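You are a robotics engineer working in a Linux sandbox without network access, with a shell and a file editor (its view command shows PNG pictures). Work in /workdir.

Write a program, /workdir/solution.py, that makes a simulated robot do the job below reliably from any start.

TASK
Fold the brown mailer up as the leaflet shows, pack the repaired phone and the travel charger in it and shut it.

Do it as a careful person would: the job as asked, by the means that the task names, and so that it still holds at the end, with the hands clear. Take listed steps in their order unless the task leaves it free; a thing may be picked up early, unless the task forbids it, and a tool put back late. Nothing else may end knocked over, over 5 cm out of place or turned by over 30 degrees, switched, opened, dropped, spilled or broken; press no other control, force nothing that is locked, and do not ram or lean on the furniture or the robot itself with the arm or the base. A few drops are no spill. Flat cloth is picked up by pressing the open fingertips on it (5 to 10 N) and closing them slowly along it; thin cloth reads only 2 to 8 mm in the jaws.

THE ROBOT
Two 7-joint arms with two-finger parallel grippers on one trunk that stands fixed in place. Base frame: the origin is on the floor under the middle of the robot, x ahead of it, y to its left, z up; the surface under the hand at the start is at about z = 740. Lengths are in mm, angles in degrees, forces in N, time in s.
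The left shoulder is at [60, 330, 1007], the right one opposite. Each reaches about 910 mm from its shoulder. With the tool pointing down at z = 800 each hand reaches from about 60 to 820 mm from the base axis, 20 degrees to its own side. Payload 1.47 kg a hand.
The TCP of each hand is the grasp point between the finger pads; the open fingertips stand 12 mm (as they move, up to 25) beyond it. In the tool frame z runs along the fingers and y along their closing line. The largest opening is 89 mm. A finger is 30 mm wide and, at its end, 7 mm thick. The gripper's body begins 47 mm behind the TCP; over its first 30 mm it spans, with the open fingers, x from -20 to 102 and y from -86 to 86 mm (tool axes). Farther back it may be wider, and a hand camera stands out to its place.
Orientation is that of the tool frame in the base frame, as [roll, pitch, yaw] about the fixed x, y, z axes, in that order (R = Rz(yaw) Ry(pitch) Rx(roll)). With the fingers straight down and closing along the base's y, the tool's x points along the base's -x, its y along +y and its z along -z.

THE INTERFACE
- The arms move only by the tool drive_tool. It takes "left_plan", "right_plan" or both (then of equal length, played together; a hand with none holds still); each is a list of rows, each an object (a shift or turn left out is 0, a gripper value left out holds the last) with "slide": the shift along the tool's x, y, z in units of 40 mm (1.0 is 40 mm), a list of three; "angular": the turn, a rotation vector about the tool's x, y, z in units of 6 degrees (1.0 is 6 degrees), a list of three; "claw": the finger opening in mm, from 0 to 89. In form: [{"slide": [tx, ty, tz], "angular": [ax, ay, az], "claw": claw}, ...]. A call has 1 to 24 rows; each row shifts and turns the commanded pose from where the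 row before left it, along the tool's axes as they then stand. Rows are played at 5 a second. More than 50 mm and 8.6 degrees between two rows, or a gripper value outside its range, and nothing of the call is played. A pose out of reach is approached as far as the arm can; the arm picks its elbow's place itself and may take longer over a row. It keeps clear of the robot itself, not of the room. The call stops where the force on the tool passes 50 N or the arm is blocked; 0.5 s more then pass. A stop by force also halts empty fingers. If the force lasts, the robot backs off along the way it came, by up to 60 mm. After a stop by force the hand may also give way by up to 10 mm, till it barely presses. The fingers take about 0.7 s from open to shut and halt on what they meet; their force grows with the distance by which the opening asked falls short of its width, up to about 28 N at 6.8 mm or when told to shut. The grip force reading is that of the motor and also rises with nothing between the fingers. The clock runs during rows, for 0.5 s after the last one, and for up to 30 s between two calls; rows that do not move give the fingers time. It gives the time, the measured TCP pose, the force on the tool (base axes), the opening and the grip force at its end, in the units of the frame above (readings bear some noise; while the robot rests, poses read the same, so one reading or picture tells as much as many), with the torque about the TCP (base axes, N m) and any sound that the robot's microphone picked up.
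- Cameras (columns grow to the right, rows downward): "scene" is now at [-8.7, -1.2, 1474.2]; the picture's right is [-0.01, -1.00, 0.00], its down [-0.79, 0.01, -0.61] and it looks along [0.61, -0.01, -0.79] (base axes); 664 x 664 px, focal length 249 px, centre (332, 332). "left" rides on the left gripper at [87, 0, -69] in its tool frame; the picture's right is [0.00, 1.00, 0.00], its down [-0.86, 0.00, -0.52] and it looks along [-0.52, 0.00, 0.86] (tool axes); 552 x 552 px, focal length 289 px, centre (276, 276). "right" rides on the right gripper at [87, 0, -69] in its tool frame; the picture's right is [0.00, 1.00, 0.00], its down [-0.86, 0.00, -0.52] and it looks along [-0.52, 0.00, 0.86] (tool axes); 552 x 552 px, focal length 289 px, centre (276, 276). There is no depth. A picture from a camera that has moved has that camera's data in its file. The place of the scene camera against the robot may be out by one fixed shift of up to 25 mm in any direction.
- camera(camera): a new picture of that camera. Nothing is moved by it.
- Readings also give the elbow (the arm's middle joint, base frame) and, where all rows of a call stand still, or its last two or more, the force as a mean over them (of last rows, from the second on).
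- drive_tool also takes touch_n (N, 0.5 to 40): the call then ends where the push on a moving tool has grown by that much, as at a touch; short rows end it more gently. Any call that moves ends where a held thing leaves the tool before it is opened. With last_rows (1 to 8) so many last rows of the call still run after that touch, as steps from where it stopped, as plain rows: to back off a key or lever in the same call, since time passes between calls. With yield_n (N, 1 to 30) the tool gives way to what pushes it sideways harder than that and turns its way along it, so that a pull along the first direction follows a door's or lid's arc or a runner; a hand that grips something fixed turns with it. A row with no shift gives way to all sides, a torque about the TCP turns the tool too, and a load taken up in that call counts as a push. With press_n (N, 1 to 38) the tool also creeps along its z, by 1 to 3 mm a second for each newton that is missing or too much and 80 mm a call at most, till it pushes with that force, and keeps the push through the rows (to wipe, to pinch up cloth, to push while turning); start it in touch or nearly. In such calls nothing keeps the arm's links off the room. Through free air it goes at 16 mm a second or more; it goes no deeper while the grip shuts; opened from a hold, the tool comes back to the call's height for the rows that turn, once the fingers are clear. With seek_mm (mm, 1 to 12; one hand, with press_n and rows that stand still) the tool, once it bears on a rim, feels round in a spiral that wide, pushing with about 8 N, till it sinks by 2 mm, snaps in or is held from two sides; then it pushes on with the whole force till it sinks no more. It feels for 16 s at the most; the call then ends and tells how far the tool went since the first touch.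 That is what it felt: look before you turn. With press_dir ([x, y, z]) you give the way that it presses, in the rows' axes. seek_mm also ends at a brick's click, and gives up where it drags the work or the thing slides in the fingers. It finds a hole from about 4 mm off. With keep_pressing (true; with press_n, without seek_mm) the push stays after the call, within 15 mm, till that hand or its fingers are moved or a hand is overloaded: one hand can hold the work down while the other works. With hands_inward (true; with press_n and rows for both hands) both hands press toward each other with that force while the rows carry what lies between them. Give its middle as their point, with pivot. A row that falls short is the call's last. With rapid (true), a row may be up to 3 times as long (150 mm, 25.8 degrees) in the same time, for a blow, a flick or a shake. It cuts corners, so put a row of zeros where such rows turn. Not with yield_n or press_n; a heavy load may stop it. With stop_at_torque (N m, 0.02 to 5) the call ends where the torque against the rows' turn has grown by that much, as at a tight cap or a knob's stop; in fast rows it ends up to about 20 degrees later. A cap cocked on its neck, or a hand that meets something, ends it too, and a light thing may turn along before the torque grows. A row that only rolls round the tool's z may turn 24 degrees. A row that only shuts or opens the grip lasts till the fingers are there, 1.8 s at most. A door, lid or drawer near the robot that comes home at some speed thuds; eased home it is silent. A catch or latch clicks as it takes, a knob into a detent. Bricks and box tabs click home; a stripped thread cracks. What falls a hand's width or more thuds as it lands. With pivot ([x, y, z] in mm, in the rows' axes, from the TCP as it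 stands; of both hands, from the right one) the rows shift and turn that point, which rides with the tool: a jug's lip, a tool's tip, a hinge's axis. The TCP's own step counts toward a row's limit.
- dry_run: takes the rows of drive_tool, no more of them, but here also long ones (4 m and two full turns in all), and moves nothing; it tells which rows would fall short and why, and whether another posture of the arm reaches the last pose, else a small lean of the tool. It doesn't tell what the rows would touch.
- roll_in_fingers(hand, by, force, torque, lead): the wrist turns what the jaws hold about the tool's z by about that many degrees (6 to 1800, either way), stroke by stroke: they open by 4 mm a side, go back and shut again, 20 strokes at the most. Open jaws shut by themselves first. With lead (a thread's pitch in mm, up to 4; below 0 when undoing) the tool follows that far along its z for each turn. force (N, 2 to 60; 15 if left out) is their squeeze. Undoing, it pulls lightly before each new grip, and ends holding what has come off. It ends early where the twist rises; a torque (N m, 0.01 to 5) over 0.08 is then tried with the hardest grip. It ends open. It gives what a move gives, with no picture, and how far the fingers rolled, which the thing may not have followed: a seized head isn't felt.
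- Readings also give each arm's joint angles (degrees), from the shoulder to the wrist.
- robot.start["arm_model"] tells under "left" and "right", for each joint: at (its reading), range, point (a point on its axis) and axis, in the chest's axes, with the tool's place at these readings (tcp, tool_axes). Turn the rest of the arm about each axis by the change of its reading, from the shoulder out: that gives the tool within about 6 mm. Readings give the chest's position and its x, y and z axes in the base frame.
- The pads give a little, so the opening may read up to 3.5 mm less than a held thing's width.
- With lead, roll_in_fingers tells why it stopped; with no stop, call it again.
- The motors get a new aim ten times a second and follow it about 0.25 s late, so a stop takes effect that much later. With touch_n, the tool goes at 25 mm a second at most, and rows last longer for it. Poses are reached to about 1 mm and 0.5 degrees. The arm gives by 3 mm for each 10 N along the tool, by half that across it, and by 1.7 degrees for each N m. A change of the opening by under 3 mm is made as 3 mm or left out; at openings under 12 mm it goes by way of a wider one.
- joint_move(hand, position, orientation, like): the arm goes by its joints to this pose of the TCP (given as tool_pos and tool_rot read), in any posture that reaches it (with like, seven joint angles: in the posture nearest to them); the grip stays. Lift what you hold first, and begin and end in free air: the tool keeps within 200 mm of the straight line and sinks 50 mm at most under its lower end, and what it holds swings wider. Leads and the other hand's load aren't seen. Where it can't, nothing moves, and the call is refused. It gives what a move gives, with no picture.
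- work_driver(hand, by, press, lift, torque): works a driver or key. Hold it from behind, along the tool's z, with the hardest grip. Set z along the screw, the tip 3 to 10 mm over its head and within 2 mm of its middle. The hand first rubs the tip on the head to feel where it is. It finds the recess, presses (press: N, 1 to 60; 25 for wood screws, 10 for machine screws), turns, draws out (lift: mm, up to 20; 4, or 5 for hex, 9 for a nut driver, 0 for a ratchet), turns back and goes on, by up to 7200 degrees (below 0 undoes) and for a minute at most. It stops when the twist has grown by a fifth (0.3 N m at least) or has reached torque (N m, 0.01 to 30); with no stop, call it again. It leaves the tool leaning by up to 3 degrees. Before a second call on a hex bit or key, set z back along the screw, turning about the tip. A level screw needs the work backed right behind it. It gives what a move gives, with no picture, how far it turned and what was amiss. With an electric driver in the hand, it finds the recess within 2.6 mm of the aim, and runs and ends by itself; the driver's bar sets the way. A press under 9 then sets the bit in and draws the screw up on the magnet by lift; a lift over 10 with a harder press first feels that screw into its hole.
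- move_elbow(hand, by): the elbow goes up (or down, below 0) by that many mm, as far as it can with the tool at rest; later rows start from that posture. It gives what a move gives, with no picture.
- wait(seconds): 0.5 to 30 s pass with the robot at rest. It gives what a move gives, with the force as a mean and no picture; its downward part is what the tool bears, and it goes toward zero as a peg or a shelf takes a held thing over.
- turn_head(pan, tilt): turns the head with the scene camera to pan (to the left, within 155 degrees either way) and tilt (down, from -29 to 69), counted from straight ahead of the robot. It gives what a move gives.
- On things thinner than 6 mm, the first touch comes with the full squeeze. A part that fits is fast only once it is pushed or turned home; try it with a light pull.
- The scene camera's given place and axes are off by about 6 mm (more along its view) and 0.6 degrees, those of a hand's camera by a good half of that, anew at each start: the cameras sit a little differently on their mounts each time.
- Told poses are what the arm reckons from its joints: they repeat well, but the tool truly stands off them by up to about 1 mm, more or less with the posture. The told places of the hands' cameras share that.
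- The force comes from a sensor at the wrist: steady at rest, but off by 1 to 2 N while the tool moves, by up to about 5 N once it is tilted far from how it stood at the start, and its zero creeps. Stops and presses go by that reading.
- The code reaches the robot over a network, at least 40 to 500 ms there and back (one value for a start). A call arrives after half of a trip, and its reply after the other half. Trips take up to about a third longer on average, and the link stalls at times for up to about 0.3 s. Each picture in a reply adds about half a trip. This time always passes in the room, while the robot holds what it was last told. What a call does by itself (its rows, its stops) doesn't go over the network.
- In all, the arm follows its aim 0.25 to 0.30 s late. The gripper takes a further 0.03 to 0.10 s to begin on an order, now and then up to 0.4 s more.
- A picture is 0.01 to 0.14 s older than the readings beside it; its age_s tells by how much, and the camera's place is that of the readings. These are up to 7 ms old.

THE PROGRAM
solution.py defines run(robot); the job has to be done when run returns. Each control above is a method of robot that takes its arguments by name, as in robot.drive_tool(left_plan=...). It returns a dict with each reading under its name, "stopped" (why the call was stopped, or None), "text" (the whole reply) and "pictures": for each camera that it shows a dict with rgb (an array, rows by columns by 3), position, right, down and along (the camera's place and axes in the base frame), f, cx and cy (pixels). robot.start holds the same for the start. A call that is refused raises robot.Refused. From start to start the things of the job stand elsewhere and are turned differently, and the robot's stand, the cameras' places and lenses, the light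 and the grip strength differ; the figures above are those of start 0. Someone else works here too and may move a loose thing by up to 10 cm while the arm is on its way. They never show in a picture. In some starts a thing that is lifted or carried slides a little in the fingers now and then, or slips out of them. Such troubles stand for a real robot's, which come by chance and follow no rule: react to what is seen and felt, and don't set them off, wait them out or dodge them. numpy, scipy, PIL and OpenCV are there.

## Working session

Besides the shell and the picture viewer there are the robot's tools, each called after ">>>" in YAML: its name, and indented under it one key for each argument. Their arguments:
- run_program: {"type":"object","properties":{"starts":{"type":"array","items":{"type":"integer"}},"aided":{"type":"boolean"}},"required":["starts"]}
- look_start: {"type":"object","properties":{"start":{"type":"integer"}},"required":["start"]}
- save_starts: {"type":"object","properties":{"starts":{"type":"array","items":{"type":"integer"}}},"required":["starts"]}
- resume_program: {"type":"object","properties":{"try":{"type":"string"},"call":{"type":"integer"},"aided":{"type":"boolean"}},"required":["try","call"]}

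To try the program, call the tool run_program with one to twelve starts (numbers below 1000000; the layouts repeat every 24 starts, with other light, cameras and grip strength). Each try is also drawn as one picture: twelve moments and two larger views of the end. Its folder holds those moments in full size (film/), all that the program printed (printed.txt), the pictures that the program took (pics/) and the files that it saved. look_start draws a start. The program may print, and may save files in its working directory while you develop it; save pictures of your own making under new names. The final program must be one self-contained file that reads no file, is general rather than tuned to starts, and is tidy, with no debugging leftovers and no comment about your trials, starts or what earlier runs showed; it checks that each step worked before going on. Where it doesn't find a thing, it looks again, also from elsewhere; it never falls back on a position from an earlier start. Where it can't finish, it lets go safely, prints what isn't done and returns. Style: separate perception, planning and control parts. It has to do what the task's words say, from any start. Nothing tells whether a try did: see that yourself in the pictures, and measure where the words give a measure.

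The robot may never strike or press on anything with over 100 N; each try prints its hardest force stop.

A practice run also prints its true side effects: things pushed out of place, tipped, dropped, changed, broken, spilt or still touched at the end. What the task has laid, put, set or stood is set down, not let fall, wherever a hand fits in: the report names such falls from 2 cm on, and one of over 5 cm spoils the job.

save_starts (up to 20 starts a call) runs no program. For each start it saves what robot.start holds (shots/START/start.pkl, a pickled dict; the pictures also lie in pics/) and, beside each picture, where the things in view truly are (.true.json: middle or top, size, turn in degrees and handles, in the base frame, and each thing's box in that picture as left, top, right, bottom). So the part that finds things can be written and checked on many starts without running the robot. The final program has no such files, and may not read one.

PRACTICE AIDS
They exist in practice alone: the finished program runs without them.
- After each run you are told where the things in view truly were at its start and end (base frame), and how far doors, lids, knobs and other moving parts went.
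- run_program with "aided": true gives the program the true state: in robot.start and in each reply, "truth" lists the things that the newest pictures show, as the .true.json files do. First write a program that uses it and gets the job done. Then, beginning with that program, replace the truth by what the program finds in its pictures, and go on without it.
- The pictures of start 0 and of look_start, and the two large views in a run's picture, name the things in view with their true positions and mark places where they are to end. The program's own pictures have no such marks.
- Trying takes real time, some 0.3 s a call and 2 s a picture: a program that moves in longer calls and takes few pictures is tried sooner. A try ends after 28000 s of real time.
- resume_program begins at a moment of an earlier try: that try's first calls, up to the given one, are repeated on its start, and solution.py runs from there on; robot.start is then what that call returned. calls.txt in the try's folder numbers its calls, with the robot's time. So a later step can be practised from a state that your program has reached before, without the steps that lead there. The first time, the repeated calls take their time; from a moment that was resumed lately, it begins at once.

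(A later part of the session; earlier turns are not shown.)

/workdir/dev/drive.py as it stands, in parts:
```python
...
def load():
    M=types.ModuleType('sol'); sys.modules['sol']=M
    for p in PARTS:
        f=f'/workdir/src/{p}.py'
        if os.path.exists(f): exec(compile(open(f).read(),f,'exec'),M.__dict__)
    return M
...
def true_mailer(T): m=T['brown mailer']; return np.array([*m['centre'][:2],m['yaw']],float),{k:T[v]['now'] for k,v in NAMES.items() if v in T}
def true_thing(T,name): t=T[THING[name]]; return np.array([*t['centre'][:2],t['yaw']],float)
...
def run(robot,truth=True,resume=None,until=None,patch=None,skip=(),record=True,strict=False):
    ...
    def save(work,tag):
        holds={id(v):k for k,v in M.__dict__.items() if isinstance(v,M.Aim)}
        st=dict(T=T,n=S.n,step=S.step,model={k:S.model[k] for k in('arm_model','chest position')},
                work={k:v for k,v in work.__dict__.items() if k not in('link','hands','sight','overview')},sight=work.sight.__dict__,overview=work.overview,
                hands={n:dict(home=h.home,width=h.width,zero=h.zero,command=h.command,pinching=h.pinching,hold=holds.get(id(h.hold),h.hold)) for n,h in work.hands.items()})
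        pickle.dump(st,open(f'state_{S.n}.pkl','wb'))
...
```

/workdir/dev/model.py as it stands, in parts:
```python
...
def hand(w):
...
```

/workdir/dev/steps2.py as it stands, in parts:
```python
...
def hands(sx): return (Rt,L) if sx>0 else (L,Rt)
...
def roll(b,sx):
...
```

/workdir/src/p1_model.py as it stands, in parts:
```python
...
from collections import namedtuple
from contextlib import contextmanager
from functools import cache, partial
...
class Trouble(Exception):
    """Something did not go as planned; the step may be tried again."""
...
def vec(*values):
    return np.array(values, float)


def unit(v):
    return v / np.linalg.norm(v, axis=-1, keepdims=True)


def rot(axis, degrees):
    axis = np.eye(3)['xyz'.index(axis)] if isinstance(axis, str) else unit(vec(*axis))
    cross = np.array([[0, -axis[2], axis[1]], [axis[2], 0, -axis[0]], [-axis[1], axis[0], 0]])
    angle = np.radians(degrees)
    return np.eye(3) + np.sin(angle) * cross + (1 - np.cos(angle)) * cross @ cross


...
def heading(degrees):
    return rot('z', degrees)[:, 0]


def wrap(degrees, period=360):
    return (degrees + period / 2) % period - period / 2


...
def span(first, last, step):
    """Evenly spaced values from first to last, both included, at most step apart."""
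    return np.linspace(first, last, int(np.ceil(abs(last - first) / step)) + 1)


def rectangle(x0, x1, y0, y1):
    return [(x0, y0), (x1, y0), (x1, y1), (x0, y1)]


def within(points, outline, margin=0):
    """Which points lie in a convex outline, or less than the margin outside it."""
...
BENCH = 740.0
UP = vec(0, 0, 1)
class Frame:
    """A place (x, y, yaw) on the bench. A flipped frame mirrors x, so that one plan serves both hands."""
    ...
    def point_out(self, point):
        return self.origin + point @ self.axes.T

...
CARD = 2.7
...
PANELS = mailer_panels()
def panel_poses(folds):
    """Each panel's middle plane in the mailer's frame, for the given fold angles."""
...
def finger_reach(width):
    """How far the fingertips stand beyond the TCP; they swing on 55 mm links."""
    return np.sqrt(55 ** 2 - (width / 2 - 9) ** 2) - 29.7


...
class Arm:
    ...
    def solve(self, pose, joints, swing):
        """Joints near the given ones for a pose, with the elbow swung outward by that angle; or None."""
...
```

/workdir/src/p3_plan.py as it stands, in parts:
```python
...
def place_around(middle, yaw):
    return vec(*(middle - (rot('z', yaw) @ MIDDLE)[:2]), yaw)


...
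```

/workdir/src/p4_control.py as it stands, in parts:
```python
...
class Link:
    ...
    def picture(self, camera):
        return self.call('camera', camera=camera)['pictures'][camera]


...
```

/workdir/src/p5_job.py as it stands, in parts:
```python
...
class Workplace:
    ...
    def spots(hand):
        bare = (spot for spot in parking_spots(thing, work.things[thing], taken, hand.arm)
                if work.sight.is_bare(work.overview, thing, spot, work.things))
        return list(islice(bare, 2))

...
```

```bash
cd /workdir; cat > src/p2_sight.py <<'E'
# ======================================================================== perception
# Things are found by fitting their edges to the pictures. Colours are logarithms of lightness and warmth.

CARD_ON_BENCH = vec(-0.16, 0.12)
FOLDS = [name for name, panel in PANELS.items() if panel.parent]

# Sample points on edges, each with the edge's direction and the outward normals of the two faces that meet there.
Edges = namedtuple('Edges', 'points directions faces sides')


def sample(image, pixels):
    flat = pixels.reshape(-1, pixels.shape[-2], 2).astype(np.float32)
    values = cv2.remap(image, flat, None, cv2.INTER_LINEAR, borderMode=cv2.BORDER_REPLICATE)
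    return values.reshape(*pixels.shape[:-1], -1)


def hand_spheres(tcp, axes, width, own):
    """Middles and radii of balls that cover a hand; its own camera sees the fingers only."""
    balls = [(x, sign * (width / 2 + 6 + bulge), z, 9 + bulge) for sign in (1, -1) for x in (-8, 8)
             for z, bulge in ((finger_reach(width) - 5, 0), (0, 0), (-12, 2), (-26, 6))]
    if not own:
        balls += [(0, sign * width / 2, -50, 30) for sign in (1, -1)] + [(87, 0, -72, 27), (60, 0, -105, 24)]
        balls += [(0, 0, z, 48) for z in span(-85, -260, 25)]
    balls = np.array(balls)
    return np.c_[tcp + balls[:, :3] @ axes.T, balls[:, 3]]


class View:
    """A picture, with the place of its camera and those of the hands at that time."""

    def __init__(self, camera, picture, hands):
        self.camera = camera
        self.eye = np.array(picture['position'], float)
        self.axes = np.array([picture[axis] for axis in ('right', 'down', 'along')], float).T
        self.focal, self.centre = picture['f'], vec(picture['cx'], picture['cy']) - 0.5
        self.balls = np.vstack([hand_spheres(*hand, own=name == camera) for name, hand in hands.items()])
        colour = np.log(np.asarray(picture['rgb'], np.float32) + 12)
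        self.image = np.dstack([colour.mean(-1), colour[..., 0] - colour[..., 2]])
        smooth = cv2.GaussianBlur(self.image, (0, 0), 0.6)
        self.slopes = np.dstack([cv2.Sobel(smooth, -1, 1, 0), cv2.Sobel(smooth, -1, 0, 1)]) / 8

    def corrected(self, error):
        """The view with its camera shifted and turned, both in its own axes."""
        view = copy(self)
        view.eye = self.eye + self.axes @ error[:3]
        view.axes = self.axes @ Rotation.from_rotvec(np.radians(error[3:])).as_matrix()
        return view

    def project(self, points):
        local = (points - self.eye) @ self.axes
        return self.centre + self.focal * local[..., :2] / np.maximum(local[..., 2:], 1)

    def colours(self, points):
        return sample(self.image, self.project(points))

    def shows(self, points):
        """Which points lie in the picture and behind no hand."""
        pixels, rays = self.project(points), points - self.eye
        inside = (np.abs(pixels - self.centre) < self.centre * (0.97, 0.9)).all(-1)
        balls, length = self.balls[:, :3] - self.eye, np.linalg.norm(rays, axis=-1, keepdims=True)
        along = np.clip(rays / length @ balls.T, 0, length)
        miss = (balls ** 2).sum(-1) - 2 * along * (rays / length @ balls.T) + along ** 2
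        return inside & (miss > self.balls[:, 3] ** 2).all(-1)

    def trace(self, edges):
        """For each edge point its pixel, the normal there, and how many pixels a millimetre of the edge spans."""
        pixels = self.project(edges.points)
        step = self.project(edges.points + edges.directions) - pixels
        length = np.linalg.norm(step, axis=-1) + 1e-9
        return pixels, step[:, ::-1] * (1, -1) / length[:, None], length

    def contrast(self, pixels, normals, offsets):
        """How steeply the picture changes across edges, at offsets along their normals."""
        slopes = sample(self.slopes, pixels[:, None] + offsets[:, None] * normals[:, None])
        return np.linalg.norm(slopes[..., :2] * normals[:, None, :1] + slopes[..., 2:] * normals[:, None, 1:], axis=-1)


def edginess(contrast):
    return contrast ** 2 / (contrast ** 2 + 0.035 ** 2)


def rim_of(outline, spacing, trim=0):
    """Points along a convex outline, with their directions and outward normals."""
    corners = np.c_[outline, np.zeros(len(outline))]
    rim = []
    for a, b in zip(corners, np.roll(corners, -1, 0)):
        direction = unit(b - a)
        normal = np.cross(direction, UP)
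        stops = span(trim, np.linalg.norm(b - a) - trim, spacing)
        rim += [(a + direction * stop, direction, normal * np.sign(normal @ (a - corners.mean(0))))
                for stop in (stops[1:] + stops[:-1]) / 2]
    return np.array(rim).transpose(1, 0, 2)


def on_blank(points, margin=0):
    return np.any([within(points, panel.outline, margin) for panel in PANELS.values()], 0)


def panel_rim(name):
    """A panel's rim and, for each point of it, the number of the fold that runs there, or -1 at a cut edge."""
    points, directions, normals = rim_of(PANELS[name].outline, 5)
    folds = np.full(len(points), -1)
    for other, panel in PANELS.items():
        if name == panel.parent or other == PANELS[name].parent:
            folds[within(points + normals, panel.outline)] = FOLDS.index(other if name == panel.parent else name)
    return points, directions, normals, folds


RIMS = {name: panel_rim(name) for name in PANELS}


def placed_panels(state):
    frame = Frame(state[:3])
    return {name: (frame.axes @ axes, frame.point_out(origin))
            for name, (axes, origin) in panel_poses(dict(zip(FOLDS, state[3:]))).items()}


def mailer_edges(state):
    """Both edges of every cut and crease, for a state: the mailer's place and then its fold angles."""
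    parts = []
    for name, (axes, origin) in placed_panels(state).items():
        points, directions, normals, folds = RIMS[name]
        mitre = np.tan(np.radians(np.clip(state[3 + folds], -90, 90)) / 2) * (folds >= 0)
        for face in (UP, -UP):
            local = points + (face - face[2] * mitre[:, None] * normals) * CARD / 2
            parts.append((origin + local @ axes.T, directions @ axes.T, np.tile(axes @ face, (len(points), 1)),
                          normals @ axes.T * (folds < 0)[:, None]))
    return Edges(*map(np.vstack, zip(*parts)))


def hidden_by_mailer(state, eye, points):
    hidden = np.zeros(len(points), bool)
    for name, (axes, origin) in placed_panels(state).items():
        local, start = (points - origin) @ axes, (eye - origin) @ axes
        behind = np.flatnonzero(local[:, 2] * np.sign(start[2]) < -0.6 * CARD)
        crossing = start + (local[behind] - start) * (start[2] / (start[2] - local[behind, 2:]))
        hidden[behind] |= within(crossing, PANELS[name].outline, 0.7)
    return hidden


class MailerShape:
    """The mailer as something to fit; a flat crease shows no edge."""
    edges = staticmethod(mailer_edges)
    folds = np.concatenate([np.tile(rim[3], 2) for rim in RIMS.values()])

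    def visible(self, state, edges, eye):
        to_eye = eye - edges.points
        facing = ((edges.faces * to_eye).sum(1) > 0) | ((edges.sides * to_eye).sum(1) > 0)
        sharp = (self.folds < 0) | (np.abs(state[3 + self.folds]) > 28)
        return facing & sharp & ~hidden_by_mailer(state, eye, edges.points)


class BlockShape:
    """The silhouette of a thing that lies flat at a height; its state is its place."""

    def __init__(self, thing, floor, behind=None):
        half = np.array(thing.size) / 2
        self.rim = rim_of(rectangle(-half[0], half[0], -half[1], half[1]), 2, trim=7)
        self.heights, self.behind = (floor + 1.5, floor + thing.size[2] - 1.5), behind

    def edges(self, state):
        frame, (points, directions, normals) = Frame(state), self.rim
        parts = [(frame.point_out(points + UP * height), directions @ frame.axes.T,
                  np.tile(face, (len(points), 1)), normals @ frame.axes.T)
                 for height, face in zip(self.heights, (-UP, UP))]
        return Edges(*map(np.vstack, zip(*parts)))

    def visible(self, state, edges, eye):
        to_eye = eye - edges.points
        outline = ((edges.faces * to_eye).sum(1) > 0) != ((edges.sides * to_eye).sum(1) > 0)
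        return outline if self.behind is None else outline & ~hidden_by_mailer(self.behind, eye, edges.points)


def seen_edges(view, shape, state):
    edges = shape.edges(state)
    chosen = np.flatnonzero(shape.visible(state, edges, view.eye))
    chosen = chosen[view.shows(edges.points[chosen])]
    return chosen, Edges(*(part[chosen] for part in edges))


def support(views, shape, state, slack=0.0):
    """How much edge the pictures show where the shape has its edges, and how much of these is in view."""
    found = total = 0
    for view in views:
        _, edges = seen_edges(view, shape, state)
        if len(edges.points):
            pixels, normals, length = view.trace(edges)
            found += length @ edginess(view.contrast(pixels, normals, span(-slack, slack, 1)).max(1))
            total += length.sum()
    return found, total


def merit(views, shape, state, slack=0.0):
    found, total = support(views, shape, state, slack)
    return found - 0.4 * total


def fit(views, shape, state, spread, errors=None, scales=(3, 2, 2, 1.4, 1.4, 1, 1, 1)):
    """Draws a shape's edges onto the nearest ones in the pictures, as far as the spread of its state allows.

    With errors (camera: spread), the corrections of those cameras are fitted too and follow the state.
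    """
    errors, count = errors or {}, len(state)
    start = np.r_[state, np.zeros(6 * len(errors))]
    values, spread = start.copy(), np.concatenate([spread, *errors.values()])

    def corrected(view, values):
        if view.camera not in errors:
            return view
        return view.corrected(values[count + 6 * list(errors).index(view.camera):][:6])

    for scale in scales:
        nudged = values + 0.01 * np.eye(len(values))
        points = [shape.edges(other[:count]).points for other in nudged[:count]]
        points += [shape.edges(values[:count]).points] * (len(values) - count)
        matrix, gradient = np.diag(spread ** -2.0), (start - values) / spread ** 2
        for view in views:
            chosen, edges = seen_edges(corrected(view, values), shape, values[:count])
            if not len(chosen):
                continue
            pixels, normals, length = corrected(view, values).trace(edges)
            slopes = np.array([((corrected(view, other).project(moved[chosen]) - pixels) * normals).sum(1) / 0.01
                               for other, moved in zip(nudged, points)])
            offsets = span(-3 * scale, 3 * scale, 0.34)
            contrast = view.contrast(pixels, normals, offsets)
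            peak = (contrast[:, 1:-1] > contrast[:, :-2]) & (contrast[:, 1:-1] >= contrast[:, 2:])
            pull = peak * edginess(contrast[:, 1:-1]) * np.exp(-0.5 * (offsets[1:-1] / scale) ** 2)
            weight = np.minimum(length, 1) * pull.sum(1) / (pull.sum(1) + 0.25) / (3 * scale) ** 2
            matrix += (slopes * weight) @ slopes.T
            gradient += slopes @ (weight * (pull @ offsets[1:-1]) / (pull.sum(1) + 1e-9))
        values = values + 1.3 * np.linalg.solve(matrix, gradient)
    return values


def slide(views, shape, state, reach, turn):
    """The best place for a rigid shape within a reach and a turn of its present one."""
    offsets = np.stack(np.meshgrid(*[span(-reach, reach, 2 + reach / 60)] * 2, [0]), -1).reshape(-1, 1, 3)
    origin, best = vec(*state[:2], 0), (-np.inf, state)
    seen = [seen_edges(view, shape, state)[1] for view in views]
    for yaw in span(-turn, turn, 1.5 + turn / 30):
        scores = -np.linalg.norm(offsets[:, 0], axis=1) / 15 - abs(yaw) / 6
        for view, edges in zip(views, seen):
            spin = rot('z', yaw).T
            edges = edges._replace(points=origin + (edges.points - origin) @ spin, directions=edges.directions @ spin)
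            _, normals, length = view.trace(edges)
            slopes = sample(view.slopes, view.project(edges.points + offsets))
            across = slopes[..., :2] * normals[:, :1] + slopes[..., 2:] * normals[:, 1:]
            scores = scores + edginess(np.linalg.norm(across, axis=-1)) @ length
        if scores.max() > best[0]:
            best = scores.max(), np.r_[state[:3] + offsets[scores.argmax(), 0] + (0, 0, yaw), state[3:]]
    return best[1]


def swing(views, state, name):
    """The state with one fold at the angle that fits best."""
    options = np.tile(state, (90, 1))
    options[:, 3 + FOLDS.index(name)] = np.linspace(*((-65, 98) if name == 'lid' else (-4, 125)), 90)
    return max(options, key=lambda option: merit(views, MailerShape(), option, slack=1))


class Plan:
    """A level plane over the bench as a view shows it from above."""

    def __init__(self, view, height, xs, ys, step):
        self.step, self.pad = step, int(290 / step)
        axes = [np.arange(low - self.pad * step, high + self.pad * step, step) for low, high in (xs, ys)]
        grid = np.stack(np.broadcast_arrays(axes[0][:, None], axes[1], BENCH + height), -1)
        self.colours, self.spots = view.colours(grid), self.shifted(grid, (0, 0))[..., :2]

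    def shifted(self, image, offset):
        """The image's values at an offset from each spot."""
        i, j = self.pad + np.round(np.array(offset[:2]) / self.step).astype(int)
        return image[i:i + len(image) - 2 * self.pad, j:j + image.shape[1] - 2 * self.pad]

    def best(self, score, yaws):
        """The highest score of all spots and yaws, and its place."""
        scores = [score(rot('z', yaw)) for yaw in yaws]
        k, i, j = np.unravel_index(np.argmax(scores), np.shape(scores))
        return scores[k][i, j], vec(*self.spots[i, j], yaws[k])


def spot_blank(view):
    """Where the step from card to bench best follows the flat blank's outline, and how well."""
    plan = Plan(view, CARD, (250, 820), (-420, 520), 4)
    points, _, normals = np.concatenate([rim_of(panel.outline, 12) for panel in PANELS.values()], 1)
    outer = ~on_blank(points + 7 * normals)
    image = cv2.GaussianBlur(plan.colours, (0, 0), 0.7)
    steps = []
    for angle in np.arange(0, 360, 15):
        shift = np.float32([[1, 0, 0], [0, 1, 0]])
        shift[:, 2] = heading(angle)[1::-1] * 6 / plan.step
        step = (cv2.warpAffine(image, shift, image.shape[1::-1])
                - cv2.warpAffine(image, shift * (1, 1, -1), image.shape[1::-1]))
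        steps.append(np.clip(step / CARD_ON_BENCH, -0.7, 1).min(-1).astype(np.float32))

    def score(turn):
        turned = normals[outer] @ turn.T
        kinds = np.round(np.degrees(np.arctan2(turned[:, 1], turned[:, 0])) / 15).astype(int) % len(steps)
        return sum(plan.shifted(steps[kind], turn @ (point - MIDDLE)) for kind, point in zip(kinds, points[outer]))

    value, place = plan.best(score, np.arange(-180, 180, 2.5))
    return value / outer.sum(), place_around(place[:2], place[2])


def bench_edge(view):
    """How far ahead the bench begins: its top is bright against the dark below it."""
    xs, ys = np.arange(190, 420, 2.0), np.arange(-400, 450, 5.0)
    lightness = view.colours(np.stack(np.broadcast_arrays(xs[:, None], ys, BENCH), -1))[..., 0]
    return xs[2 + np.clip(lightness[4:] - lightness[:-4], -0.8, 0.8).mean(1).argmax()]


class Sight:
    calibrated = False


E
sed -i 's/^from contextlib import contextmanager/from contextlib import contextmanager\nfrom copy import copy/' src/p1_model.py
cd dev; cat > v1.py <<'E'
import drive,pickle,json,numpy as np,time
M=drive.load()
def start(s):
    S=pickle.load(open(f'/workdir/shots/{s}/start.pkl','rb'))
    T={t['name']:t for f in('scene','left','right') for t in json.load(open(f'/workdir/shots/{s}/pics/000_{f}.true.json'))['things']}
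    H={h:(np.array(S[h+'_tool_pos']),M.Rotation.from_euler('xyz',S[h+'_tool_rot'],degrees=True).as_matrix(),88.8) for h in M.SIDES}
    return {c:M.View(c,S['pictures'][c],H) for c in S['pictures']},T
if __name__=='__main__':
  for s in range(24):
    V,T=start(s); v=V['scene']; t=time.time(); q,p=M.spot_blank(v); t1=time.time()-t; tr=drive.true_mailer(T)[0]
    st=M.fit([v],M.MailerShape(),np.r_[p,np.zeros(16)],np.r_[10,10,4,np.full(16,.01)],scales=(1.5,1,1,1)); f,n=M.support([v],M.MailerShape(),st)
    e=lambda p:np.r_[p[:2]-tr[:2],M.wrap(p[2]-tr[2])]
    print(s,f'{q:.2f}',e(p),e(st),f'{f/n:.2f} {t1:.1f}s {time.time()-t-t1:.1f}s')
E
python v1.py
```

```text
0 0.81 [-4.5  2.9  0. ] [-6.9  4.3  0.2] 0.74 0.5s 0.1s
1 0.42 [12.9 -2.5 -0.5] [16.4 -2.   0. ] 0.58 0.5s 0.1s
2 0.46 [17.2  0.6 -0.5] [16.2  2.2  0.3] 0.50 0.5s 0.1s
3 0.56 [ 8.  -4.5  0. ] [ 5.2 -5.6  0.2] 0.60 0.5s 0.1s
4 0.62 [12.5  5.1  0. ] [10.5  2.2 -0.2] 0.63 0.5s 0.1s
5 0.46 [22.  14.5  0. ] [23.2 15.1  1. ] 0.50 0.6s 0.1s
6 0.40 [14.8  2.9 -0.5] [10.1  4.5  0.2] 0.42 0.5s 0.1s
7 0.64 [-0.  16.   0.5] [ 0.2 15.6  0.6] 0.60 0.6s 0.1s
8 0.64 [ 10.7 -15.4   0.5] [ 11.8 -17.1  -0.4] 0.74 0.6s 0.1s
9 0.62 [-2.3 -9.4 -1. ] [ -3.  -10.1  -0.3] 0.71 0.5s 0.1s
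10 0.63 [5. 2. 1.] [ 6.  -1.7  0.4] 0.63 0.5s 0.1s
11 0.54 [ 1.6 14.5  1. ] [ 4.1 12.4 -0.1] 0.60 0.6s 0.1s
12 0.62 [17.5  3.   1. ] [16.9  2.7  0.8] 0.56 0.5s 0.1s
13 0.64 [21.9  1.8 -0.5] [19.7  5.6 -0.4] 0.57 0.5s 0.1s
14 0.58 [-4.   1.  -0.5] [-0.2  2.  -0.1] 0.62 0.6s 0.1s
15 0.50 [ 10.7 -14.9  -0.5] [ 14.7 -13.4  -0.7] 0.63 0.5s 0.1s
16 0.54 [18.6 -9.5  0. ] [ 18.7 -10.6  -0.5] 0.63 0.6s 0.1s
17 0.58 [ 6.7 29.6  1.5] [ 5.9 30.4  0.7] 0.60 0.6s 0.1s
18 0.59 [-7.1 10.2  0.5] [-5.4  9.1  0.6] 0.69 0.6s 0.1s
19 0.67 [ 9.3  2.1 -1.5] [12.4  1.  -0.7] 0.71 0.6s 0.1s
20 0.47 [2.6 8.8 0.5] [0.7 7.1 0.9] 0.72 0.5s 0.1s
21 0.58 [-4.9 12.5 -1.5] [-6.   7.6 -0.1] 0.63 0.6s 0.1s
22 0.57 [ 2.7 -3.4 -0.5] [ 0.7 -3.6  0.1] 0.61 0.5s 0.1s
23 0.75 [  2.9 -13.2  -1. ] [  2.  -11.9  -0.4] 0.70 0.6s 0.1s
```

```bash
cd /workdir; python - <<'E'
p='/workdir/src/p2_sight.py'; s=open(p).read()
a=s.index("class Plan:"); b=s.index("def bench_edge")
s=s[:a]+'''def spot(view, template, height, region, step, yaws):
    """Where in a region an outline at that height best shows its step of colour: (score up to 1, place)."""
    pad = int(np.linalg.norm(template.points, axis=1).max() / step) + 2
    xs, ys = (np.arange(low - pad * step, high + pad * step, step) for low, high in region)
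    grid = np.stack(np.broadcast_arrays(xs[:, None], ys, BENCH + height), -1)
    shown = view.shows(grid[::2, ::2]).repeat(2, 0).repeat(2, 1)[:len(xs), :len(ys)]
    steps = []
    for angle in np.arange(0, 360, 15):
        across = heading(angle) * template.gap
        change = (view.colours(grid - across) - view.colours(grid + across)) / template.step
        steps.append(np.tanh(1.5 * cv2.GaussianBlur(change, (0, 0), 2.5 / step).min(-1)) * shown)
    best = -1, None
    for yaw in yaws:
        points, normals = template.points @ rot('z', yaw).T, template.normals @ rot('z', yaw).T
        kinds = np.round(np.degrees(np.arctan2(normals[:, 1], normals[:, 0])) / 15).astype(int) % len(steps)
        scores = sum(steps[kind][i:i + len(xs) - 2 * pad, j:j + len(ys) - 2 * pad]
                     for kind, (i, j) in zip(kinds, pad + np.round(points[:, :2] / step).astype(int))) / len(points)
        i, j = np.unravel_index(scores.argmax(), scores.shape)
        if scores[i, j] > best[0]:
            best = scores[i, j], vec(xs[i + pad], ys[j + pad], yaw)
    return best


def blank_template():
    points, _, normals = np.concatenate([rim_of(panel.outline, 12) for panel in PANELS.values()], 1)
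    outer = ~on_blank(points + 7 * normals)
    return Template(points[outer] - MIDDLE, normals[outer], 6, vec(-0.16, 0.12))


def block_template(thing):
    half = np.array(thing.size) / 2
    points, _, normals = rim_of(rectangle(-half[0], half[0], -half[1], half[1]), 7, trim=4)
    return Template(points + 3 * normals, normals, *{PHONE: (7, vec(-1, -0.1)), CHARGER: (9, vec(0.06, -0.22))}[thing])


'''+s[b:]
s=s.replace("CARD_ON_BENCH = vec(-0.16, 0.12)\n","")
s=s.replace("""Edges = namedtuple('Edges', 'points directions faces sides')
""","""Edges = namedtuple('Edges', 'points directions faces sides')

# Points on an outline with their normals, and the step of colour between that gap inside and outside of it.
Template = namedtuple('Template', 'points normals gap step')
""")
s=s.replace("scores = -np.linalg.norm(offsets[:, 0], axis=1) / 15 - abs(yaw) / 6","scores = 0")
a=s.index("class Sight:")
s=s[:a]+'''WORK_AREA = (250, 820), (-480, 520)
CAMERA_SPREAD = {'scene': vec(15, 15, 15, 0.6, 0.6, 0.6), 'left': vec(3, 3, 4, 0.4, 0.4, 0.4),
                 'right': vec(3, 3, 4, 0.4, 0.4, 0.4)}
FLAT = np.zeros(len(FOLDS))
RIGID = np.r_[10, 10, 4, FLAT + 0.01]
SAG = np.r_[10, 10, 4, [{'front': 8, 'back': 8, 'lid': 6}.get(name, 3) for name in FOLDS]]


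def state_of(mailer):
    return np.r_[mailer.place, [mailer.folds.get(name, 0) for name in FOLDS]]


def mailer_of(state):
    return Mailer(state[:3], dict(zip(FOLDS, state[3:])))


def clarity(views, shape, state):
    """The part of a shape's edges that the pictures bear out."""
    found, total = support(views, shape, state)
    return found / (total + 10)


class Sight:
    """Finds things in views, with what has been learnt about the errors of the cameras."""

    def __init__(self):
        self.errors = {camera: np.zeros(6) for camera in CAMERA_SPREAD}

    def corrected(self, view):
        return view.corrected(self.errors[view.camera])

    def find_blank(self, view):
        view = self.corrected(view)
        score, place = spot(view, blank_template(), CARD, WORK_AREA, 4, np.arange(-180, 180, 2.5))
        if score < 0.25:
            raise Trouble('the flat mailer is not to be seen')
        return mailer_of(fit([view], MailerShape(), np.r_[place_around(place[:2], place[2]), FLAT], RIGID))

    def calibrate(self, views, blank):
        """Learns the cameras' errors from views of the flat blank, and gives the blank's true place."""
        shape, close = MailerShape(), [view for view in views if view.camera != 'scene']
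        state = slide([self.corrected(close[0])], shape, state_of(blank), 45, 3)
        errors = dict(self.errors)
        for view in views:
            if view.camera == 'scene':
                errors['scene'] = errors['scene'] + np.r_[np.r_[state[:2] - blank.place[:2], 0] @ view.axes, 0, 0, 0]
        views = [view.corrected(errors[view.camera]) for view in views]
        spreads = {view.camera: CAMERA_SPREAD[view.camera] for view in views}
        values = fit(views, shape, state, RIGID, spreads, scales=(5, 4, 3, 3, 2, 2, 2, 1.4, 1.4, 1.4, 1, 1, 1, 1))
        state, changes = values[:len(state)], dict(zip(spreads, values[len(state):].reshape(-1, 6)))
        if min(clarity([view.corrected(changes[view.camera])], shape, state) for view in views) < 0.3:
            raise Trouble('the views of the flat mailer do not agree')
        self.errors = {camera: errors[camera] + changes.get(camera, 0) for camera in errors}
        return mailer_of(state)

    def follow_mailer(self, view, mailer, expected):
        """The mailer near its last state. The expected folds may lie at any angle, and likely at that one."""
        views, shape = [self.corrected(view)], MailerShape()
        guesses = [mailer._replace(folds={**mailer.folds, **expected})] + [mailer] * bool(expected)
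        for reach, turn in ((16, 4), (70, 26)):
            states = []
            for guess in guesses:
                state = fit(views, shape, slide(views, shape, state_of(guess), reach, turn), SAG)
                states.append(state)
                for name in expected:
                    state = swing(views, state, name)
                states.append(fit(views, shape, state, SAG))
            state = max(states, key=lambda state: merit(views, shape, state))
            if clarity(views, shape, state) > 0.45:
                return mailer_of(state)
        raise Trouble('the mailer is not to be seen as it was expected')

    def find_thing(self, view, thing, near=None, reach=130, floor=0, behind=None):
        """The place of a thing that lies at a height, anywhere or near a place, perhaps behind the mailer."""
        view = self.corrected(view)
        region = WORK_AREA if near is None else near[:2, None] + (-reach, reach)
        score, place = spot(view, block_template(thing), floor + thing.size[2] - 4, region, 3, np.arange(0, 180, 9))
        shape = BlockShape(thing, floor, behind and state_of(behind))
        place = slide([view], shape, place, 8, 90 if thing is CHARGER else 9)
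        place = fit([view], shape, place, vec(5, 5, 5))
        self.debug = score, clarity([view], shape, place)
        if score < 0.45:
            raise Trouble(f'the {thing.name} is not to be seen')
        return place if near is None else vec(*place[:2], near[2] + wrap(place[2] - near[2], 180))


'''
open(p,'w').write(s)
E
cd dev; cat > v2.py <<'E'
from v1 import *
for s in range(24):
    V,T=start(s); v=V['scene']; S=M.Sight(); m=S.find_blank(v); off=m.place-drive.true_mailer(T)[0]; off[2]=0; out=''; t=time.time()
    for th in(M.PHONE,M.CHARGER):
        if drive.THING[th.name] not in T: continue
        tr=drive.true_thing(T,th.name)
        try: p=S.find_thing(v,th); e=p-tr-off; e[2]=M.wrap(e[2],180)
        except M.Trouble: e='none'
        out+=f' | {e} {S.debug[0]:.2f} {S.debug[1]:.2f} shown{v.shows(np.r_[tr[:2]+off[:2],755][None])[0]:d}'
    print(s,out,f'{time.time()-t:.1f}s')
E
python v2.py
```

```text
0  | none 0.32 0.77 shown1 | [180.3 134.4  34.6] 0.67 0.43 shown1 0.6s
1  | [-4.1 -2.8 -0.7] 0.55 0.78 shown1 | [  8.3  -6.8 -82.1] 0.90 0.47 shown1 0.6s
2  | [  3.4 -10.6   1.1] 0.62 0.81 shown1 | [ 8.9 -5.7  1.5] 0.91 0.58 shown1 0.6s
3  | [ 3.4 -3.   1.5] 0.68 0.80 shown1 | [12.1  3.2 -4.9] 0.95 0.54 shown1 0.6s
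4  | none 0.40 0.70 shown0 | [-544.1 -124.6   25.2] 0.66 0.56 shown1 0.6s
5  | none 0.31 0.66 shown0 | [ 5.8 -3.4  4.2] 0.95 0.63 shown1 0.6s
6  | none 0.28 0.56 shown1 | [19.6 -6.3 88.6] 0.92 0.47 shown1 0.5s
7  | [ 6.4 -6.1  1.6] 0.73 0.81 shown1 | [ 12.2  -3.6 -86.8] 0.93 0.48 shown1 0.6s
8  | [-2.7  0.8  0.3] 0.46 0.79 shown1 | [ 8.5 -6.7 89.1] 0.92 0.45 shown1 0.6s
9  | none 0.35 0.69 shown1 | [ 4.6 -1.7  5. ] 0.90 0.55 shown1 0.6s
10  | [ 2.5 -4.   0.4] 0.53 0.83 shown1 | [ 5.4 -0.7  4.4] 0.91 0.58 shown1 0.6s
11  | [ 0.9 -8.9  2.7] 0.69 0.82 shown1 | [ 6.5 -8.5 -3.3] 0.89 0.58 shown1 0.6s
12  | [ 8.9 -6.5 -1.6] 0.56 0.79 shown1 | [ 7.7 -0.5  3.9] 0.90 0.59 shown1 0.6s
13  | none 0.40 0.77 shown1 | [ 19.8 -10.3  86.9] 0.96 0.47 shown1 0.6s
14  | [ 1.9 -4.4  1.6] 0.84 0.82 shown1 | [ 3.2 -5.7 -5.3] 0.90 0.60 shown1 0.6s
15  | [ 5.7 -6.1  1.4] 0.49 0.80 shown1 | [  5.8 -15.1  86.3] 0.92 0.49 shown1 0.5s
16  | [ 0.5 -2.9 -2. ] 0.48 0.77 shown1 | [ 9.5 -6.3 -3.9] 0.93 0.53 shown1 0.6s
17  | [ 8.3 -2.8  2. ] 0.46 0.79 shown1 | [12.  -3.4 -0.5] 0.94 0.59 shown1 0.6s
18  | none 0.35 0.50 shown1 | [ 15.3  -3.4 -86.9] 0.96 0.47 shown1 0.5s
19  | [ 0.3 -1.5 -0.8] 0.73 0.83 shown1 | [ 0.8 -4.1 -2.8] 0.91 0.58 shown1 0.5s
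20  | none 0.44 0.75 shown1 | [ 4.8 -6.9  2.4] 0.91 0.54 shown1 0.5s
21  | [ 4.3 -3.3 -3.3] 0.54 0.77 shown1 | [ 4.7 -3.9  2. ] 0.92 0.55 shown1 0.5s
22  | [ 5.4 -3.3 -2.2] 0.68 0.80 shown1 | [ 6.9 -4.5  0.6] 0.91 0.56 shown1 0.5s
23  | [ 2.9 -4.2  0.7] 0.45 0.81 shown1 | [ 15.2  -8.  -86.1] 0.94 0.47 shown1 0.5s
```

```bash
cd /workdir; ls; ls src dev; wc -l src/*.py dev/*.py; cat src/p1_model.py
```

```text
dev
pics
runs
shots
solution.py
src
start0
dev:
__pycache__
a.png
b.png
drive.py
fing.py
geo.py
kin.py
lib0.py
lib1.py
lk.py
m0.png
m1.png
m2.png
m3.png
model.py
mont.py
o1.py
ortho.py
plan.py
rs.sh
smoke.py
steps.py
steps2.py
steps3.py
steps4.py
summ.py
t1.py
t2.py
t3.py
t4.py
t5.py
t6.py
t7.py
t8.py
t9.py
v1.py
v2.py
x1.py

src:
p1_model.py
p2_sight.py
p3_plan.py
p4_control.py
p5_job.py
   242 src/p1_model.py
   390 src/p2_sight.py
   244 src/p3_plan.py
   237 src/p4_control.py
   471 src/p5_job.py
   140 dev/drive.py
    12 dev/fing.py
    14 dev/geo.py
    49 dev/kin.py
   137 dev/lib0.py
   165 dev/lib1.py
    11 dev/lk.py
    96 dev/model.py
    10 dev/mont.py
    11 dev/o1.py
    22 dev/ortho.py
    32 dev/plan.py
    51 dev/smoke.py
    91 dev/steps.py
    99 dev/steps2.py
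   119 dev/steps3.py
    93 dev/steps4.py
     7 dev/summ.py
     7 dev/t1.py
    22 dev/t2.py
    15 dev/t3.py
     9 dev/t4.py
    27 dev/t5.py
    16 dev/t6.py
    16 dev/t7.py
     7 dev/t8.py
    23 dev/t9.py
    13 dev/v1.py
    10 dev/v2.py
    18 dev/x1.py
  2926 total
"""Folds the brown mailer as its leaflet shows, packs the phone and the charger, and shuts it.

Lengths are in mm, angles in degrees, forces in N. The mailer's frame has its origin on the bench
under the middle of the base, y toward the lid and x toward the right side wall.
"""
import re
from collections import namedtuple
from contextlib import contextmanager
from copy import copy
from functools import cache, partial
from itertools import islice, permutations

import cv2
import numpy as np
from scipy.spatial.transform import Rotation


class Trouble(Exception):
    """Something did not go as planned; the step may be tried again."""


# ======================================================================== geometry

def vec(*values):
    return np.array(values, float)


def unit(v):
    return v / np.linalg.norm(v, axis=-1, keepdims=True)


def rot(axis, degrees):
    axis = np.eye(3)['xyz'.index(axis)] if isinstance(axis, str) else unit(vec(*axis))
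    cross = np.array([[0, -axis[2], axis[1]], [axis[2], 0, -axis[0]], [-axis[1], axis[0], 0]])
    angle = np.radians(degrees)
    return np.eye(3) + np.sin(angle) * cross + (1 - np.cos(angle)) * cross @ cross


def turn_between(a, b):
    """The rotation vector, in degrees about the axes a, that leads to the axes b."""
    return np.degrees(Rotation.from_matrix(a.T @ b).as_rotvec())


def heading(degrees):
    return rot('z', degrees)[:, 0]


def wrap(degrees, period=360):
    return (degrees + period / 2) % period - period / 2


def ramp(x, xs, ys):
    return float(np.interp(x, xs, ys))


def span(first, last, step):
    """Evenly spaced values from first to last, both included, at most step apart."""
    return np.linspace(first, last, int(np.ceil(abs(last - first) / step)) + 1)


def rectangle(x0, x1, y0, y1):
    return [(x0, y0), (x1, y0), (x1, y1), (x0, y1)]


def within(points, outline, margin=0):
    """Which points lie in a convex outline, or less than the margin outside it."""
    corners = np.array(outline, float)
    sides = unit(np.roll(corners, -1, 0) - corners)
    offsets = points[..., None, :2] - corners
    left = sides[:, 0] * offsets[..., 1] - sides[:, 1] * offsets[..., 0]
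    return (left >= -margin).all(-1) | (left <= margin).all(-1)


BENCH = 740.0
UP = vec(0, 0, 1)


class Frame:
    """A place (x, y, yaw) on the bench. A flipped frame mirrors x, so that one plan serves both hands."""

    def __init__(self, place, flipped=False):
        sign = -1 if flipped else 1
        self.origin = vec(place[0], place[1], BENCH)
        self.axes = rot('z', place[2]) @ np.diag([sign, 1, 1])
        self.jaws = np.diag([1, sign, 1])

    def point_out(self, point):
        return self.origin + point @ self.axes.T

    def point_in(self, point):
        return (point - self.origin) @ self.axes

    def pose_out(self, point, axes):
        return self.point_out(point), self.axes @ axes @ self.jaws

    def pose_in(self, point, axes):
        return self.point_in(point), self.axes.T @ axes @ self.jaws


WORLD = Frame((0, 0, 0))


# ======================================================================== models

CARD = 2.7
SIDES = {'right': 1, 'left': -1}
Panel = namedtuple('Panel', 'parent hinge axis outline')


def mailer_panels():
    """The panels of the flat blank, each with the crease that joins it to its parent."""
    panels = {
        'base': Panel(None, None, None, rectangle(-98.3, 98.3, -56.5, 56.5)),
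        'front': Panel('base', (0, -56.5), (-1, 0), rectangle(-95, 95, -117, -56.5)),
        'back': Panel('base', (0, 56.5), (1, 0), rectangle(-95, 95, 56.5, 117.4)),
        'lid': Panel('back', (0, 117.4), (1, 0), rectangle(-87, 87, 117.4, 227.2)),
        'tuck': Panel('lid', (0, 227.2), (1, 0), [(-80, 227.2), (80, 227.2), (80, 262), (74, 276), (60, 281.5),
                                                  (-60, 281.5), (-74, 276), (-80, 262)]),
    }
    ear = [(95, 59.5), (147, 59.5), (147, 101), (124, 113.4), (95, 114.4)]
    for side, sign in SIDES.items():
        for name, parent, outline in (
                ('front ear', 'front', [(x, -y) for x, y in ear]),
                ('back ear', 'back', ear),
                ('outer', 'base', rectangle(98.3, 159.3, -58, 58)),
                ('top', f'{side} outer', rectangle(159.3, 166.1, -56, 56)),
                ('inner', f'{side} top', [(166.1, -55.5), (226.3, -52.5), (226.3, 52.5), (166.1, 55.5)]),
                ('wing', 'lid', [(87, 120.5), (105, 127), (125, 145), (137, 168), (137, 203), (87, 220)])):
            outline = [(sign * x, y) for x, y in outline]
            panels[f'{side} {name}'] = Panel(parent, (outline[0][0], 0), (0, -sign), outline)
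    return panels


PANELS = mailer_panels()


def panel_poses(folds):
    """Each panel's middle plane in the mailer's frame, for the given fold angles."""
    poses = {'base': (np.eye(3), UP * CARD / 2)}
    for name, panel in PANELS.items():
        if panel.parent:
            axes, origin = poses[panel.parent]
            turn, hinge = rot((*panel.axis, 0), folds.get(name, 0)), vec(*panel.hinge, 0)
            poses[name] = axes @ turn, origin + axes @ (hinge - turn @ hinge)
    return poses


# The mailer's state: its place (x, y, yaw) and the angles of its folds.
Mailer = namedtuple('Mailer', 'place folds')

# A thing to pack: its size, the axis by which it is held in the mailer, and its seat (x, y, yaw) there.
Thing = namedtuple('Thing', 'name size held_across seat')
PHONE = Thing('phone', (49, 114, 16), 0, (-22.5, -1, 90))
CHARGER = Thing('charger', (38, 52, 20), 1, (59, -1, 0))

WIDE = 89


def finger_reach(width):
    """How far the fingertips stand beyond the TCP; they swing on 55 mm links."""
    return np.sqrt(55 ** 2 - (width / 2 - 9) ** 2) - 29.7


def shut_fingers():
    """Points on the surface of the shut fingers, from the middle of their tips, in tool axes."""
    profile = [(0, 0), (6.5, 0), (7, -11), (13, -11), (13, -43)]
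    rim = np.vstack([np.linspace(a, b, 14) for a, b in zip(profile, profile[1:])])
    return np.array([(x, sign * y, z) for x in span(-15, 15, 4) for sign in (1, -1) for y, z in rim])


SHUT_FINGERS = shut_fingers()


class Arm:
    """The kinematics of one arm, from the robot's own description of it."""

    def __init__(self, start, name):
        model, chest = start['arm_model'][name], np.array(start['chest position'])
        self.outward = -SIDES[name]
        self.home = np.array(model['at'])
        self.low, self.high = np.array(model['range']).T
        self.points, self.axes = np.array(model['point']) + chest, unit(np.array(model['axis']))
        self.tool = np.array(model['tcp']) + chest, np.array(model['tool_axes']).T
        self.shoulder = self.points[0]

    def forward(self, joints):
        """The TCP, the tool's axes, and each joint's point and axis."""
        turn, shift, points, axes = np.eye(3), np.zeros(3), [], []
        for point, axis, angle in zip(self.points, self.axes, joints - self.home):
            points.append(turn @ point + shift)
            axes.append(turn @ axis)
            step = rot(axis, angle)
            shift, turn = shift + turn @ (point - step @ point), turn @ step
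        return turn @ self.tool[0] + shift, turn @ self.tool[1], np.array(points), np.array(axes)

    def solve(self, pose, joints, swing):
        """Joints near the given ones for a pose, with the elbow swung outward by that angle; or None."""
        for _ in range(40):
            tcp, tool_axes, points, axes = self.forward(joints)
            line = points[5] - points[0]
            normal = rot(line, -self.outward * swing) @ unit(np.cross(line, UP))
            error = np.r_[(pose[0] - tcp) / 200, Rotation.from_matrix(pose[1] @ tool_axes.T).as_rotvec(),
                          (points[0] - points[3]) @ normal / 300]
            if np.linalg.norm(error) < 5e-3:
                return joints
            elbow = np.r_[np.cross(axes[:3], points[3] - points[:3]) @ normal / 300, np.zeros(4)]
            jacobian = np.r_[np.cross(axes, tcp - points).T / 200, axes.T, [elbow]]
            step = jacobian.T @ np.linalg.solve(jacobian @ jacobian.T + 0.002 * np.eye(7), error)
            joints = joints + np.degrees(step) * min(1, 0.5 / np.abs(step).max())
        return None

    def follow(self, poses, swing):
        """The joints for each of the poses in turn, or None if one is out of reach."""
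        point, axes = poses[0]
        wrist = point - 200 * axes[:, 2] - self.shoulder
        twist = 75 * np.sign(swing)
        joints = vec(-self.outward * np.degrees(np.arctan2(wrist[1], wrist[0])) - twist, 6 + swing, twist,
                     132, -swing, 57, 0)
        _, now, _, joint_axes = self.forward(joints)
        joints[6] = (np.degrees(np.arctan2(axes[:, 0] @ now[:, 1], axes[:, 0] @ now[:, 0]))
                     * np.sign(joint_axes[6] @ now[:, 2]))
        path = []
        for pose in poses:
            joints = self.solve(pose, joints, swing)
            if joints is None:
                return None
            path.append(joints)
        path = np.array(path)
        return path - 360 * np.round((path.max(0) + path.min(0) - self.low - self.high) / 720)

    def postures(self, poses, swings):
        """(cost, first joints) for the postures that follow all the poses, the most comfortable first."""
        found = []
        for swing in swings:
            path = self.follow(poses, swing)
            margin = -1 if path is None else np.minimum(path - self.low, self.high - path).min()
            if margin > 0:
                cost = 4 * max(0, 32 - margin) + 0.4 * abs(swing - 20) + 2 * max(0, 26 - path[:, 5].min())
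                found.append((cost, path[0]))
        return sorted(found, key=lambda posture: posture[0])
```

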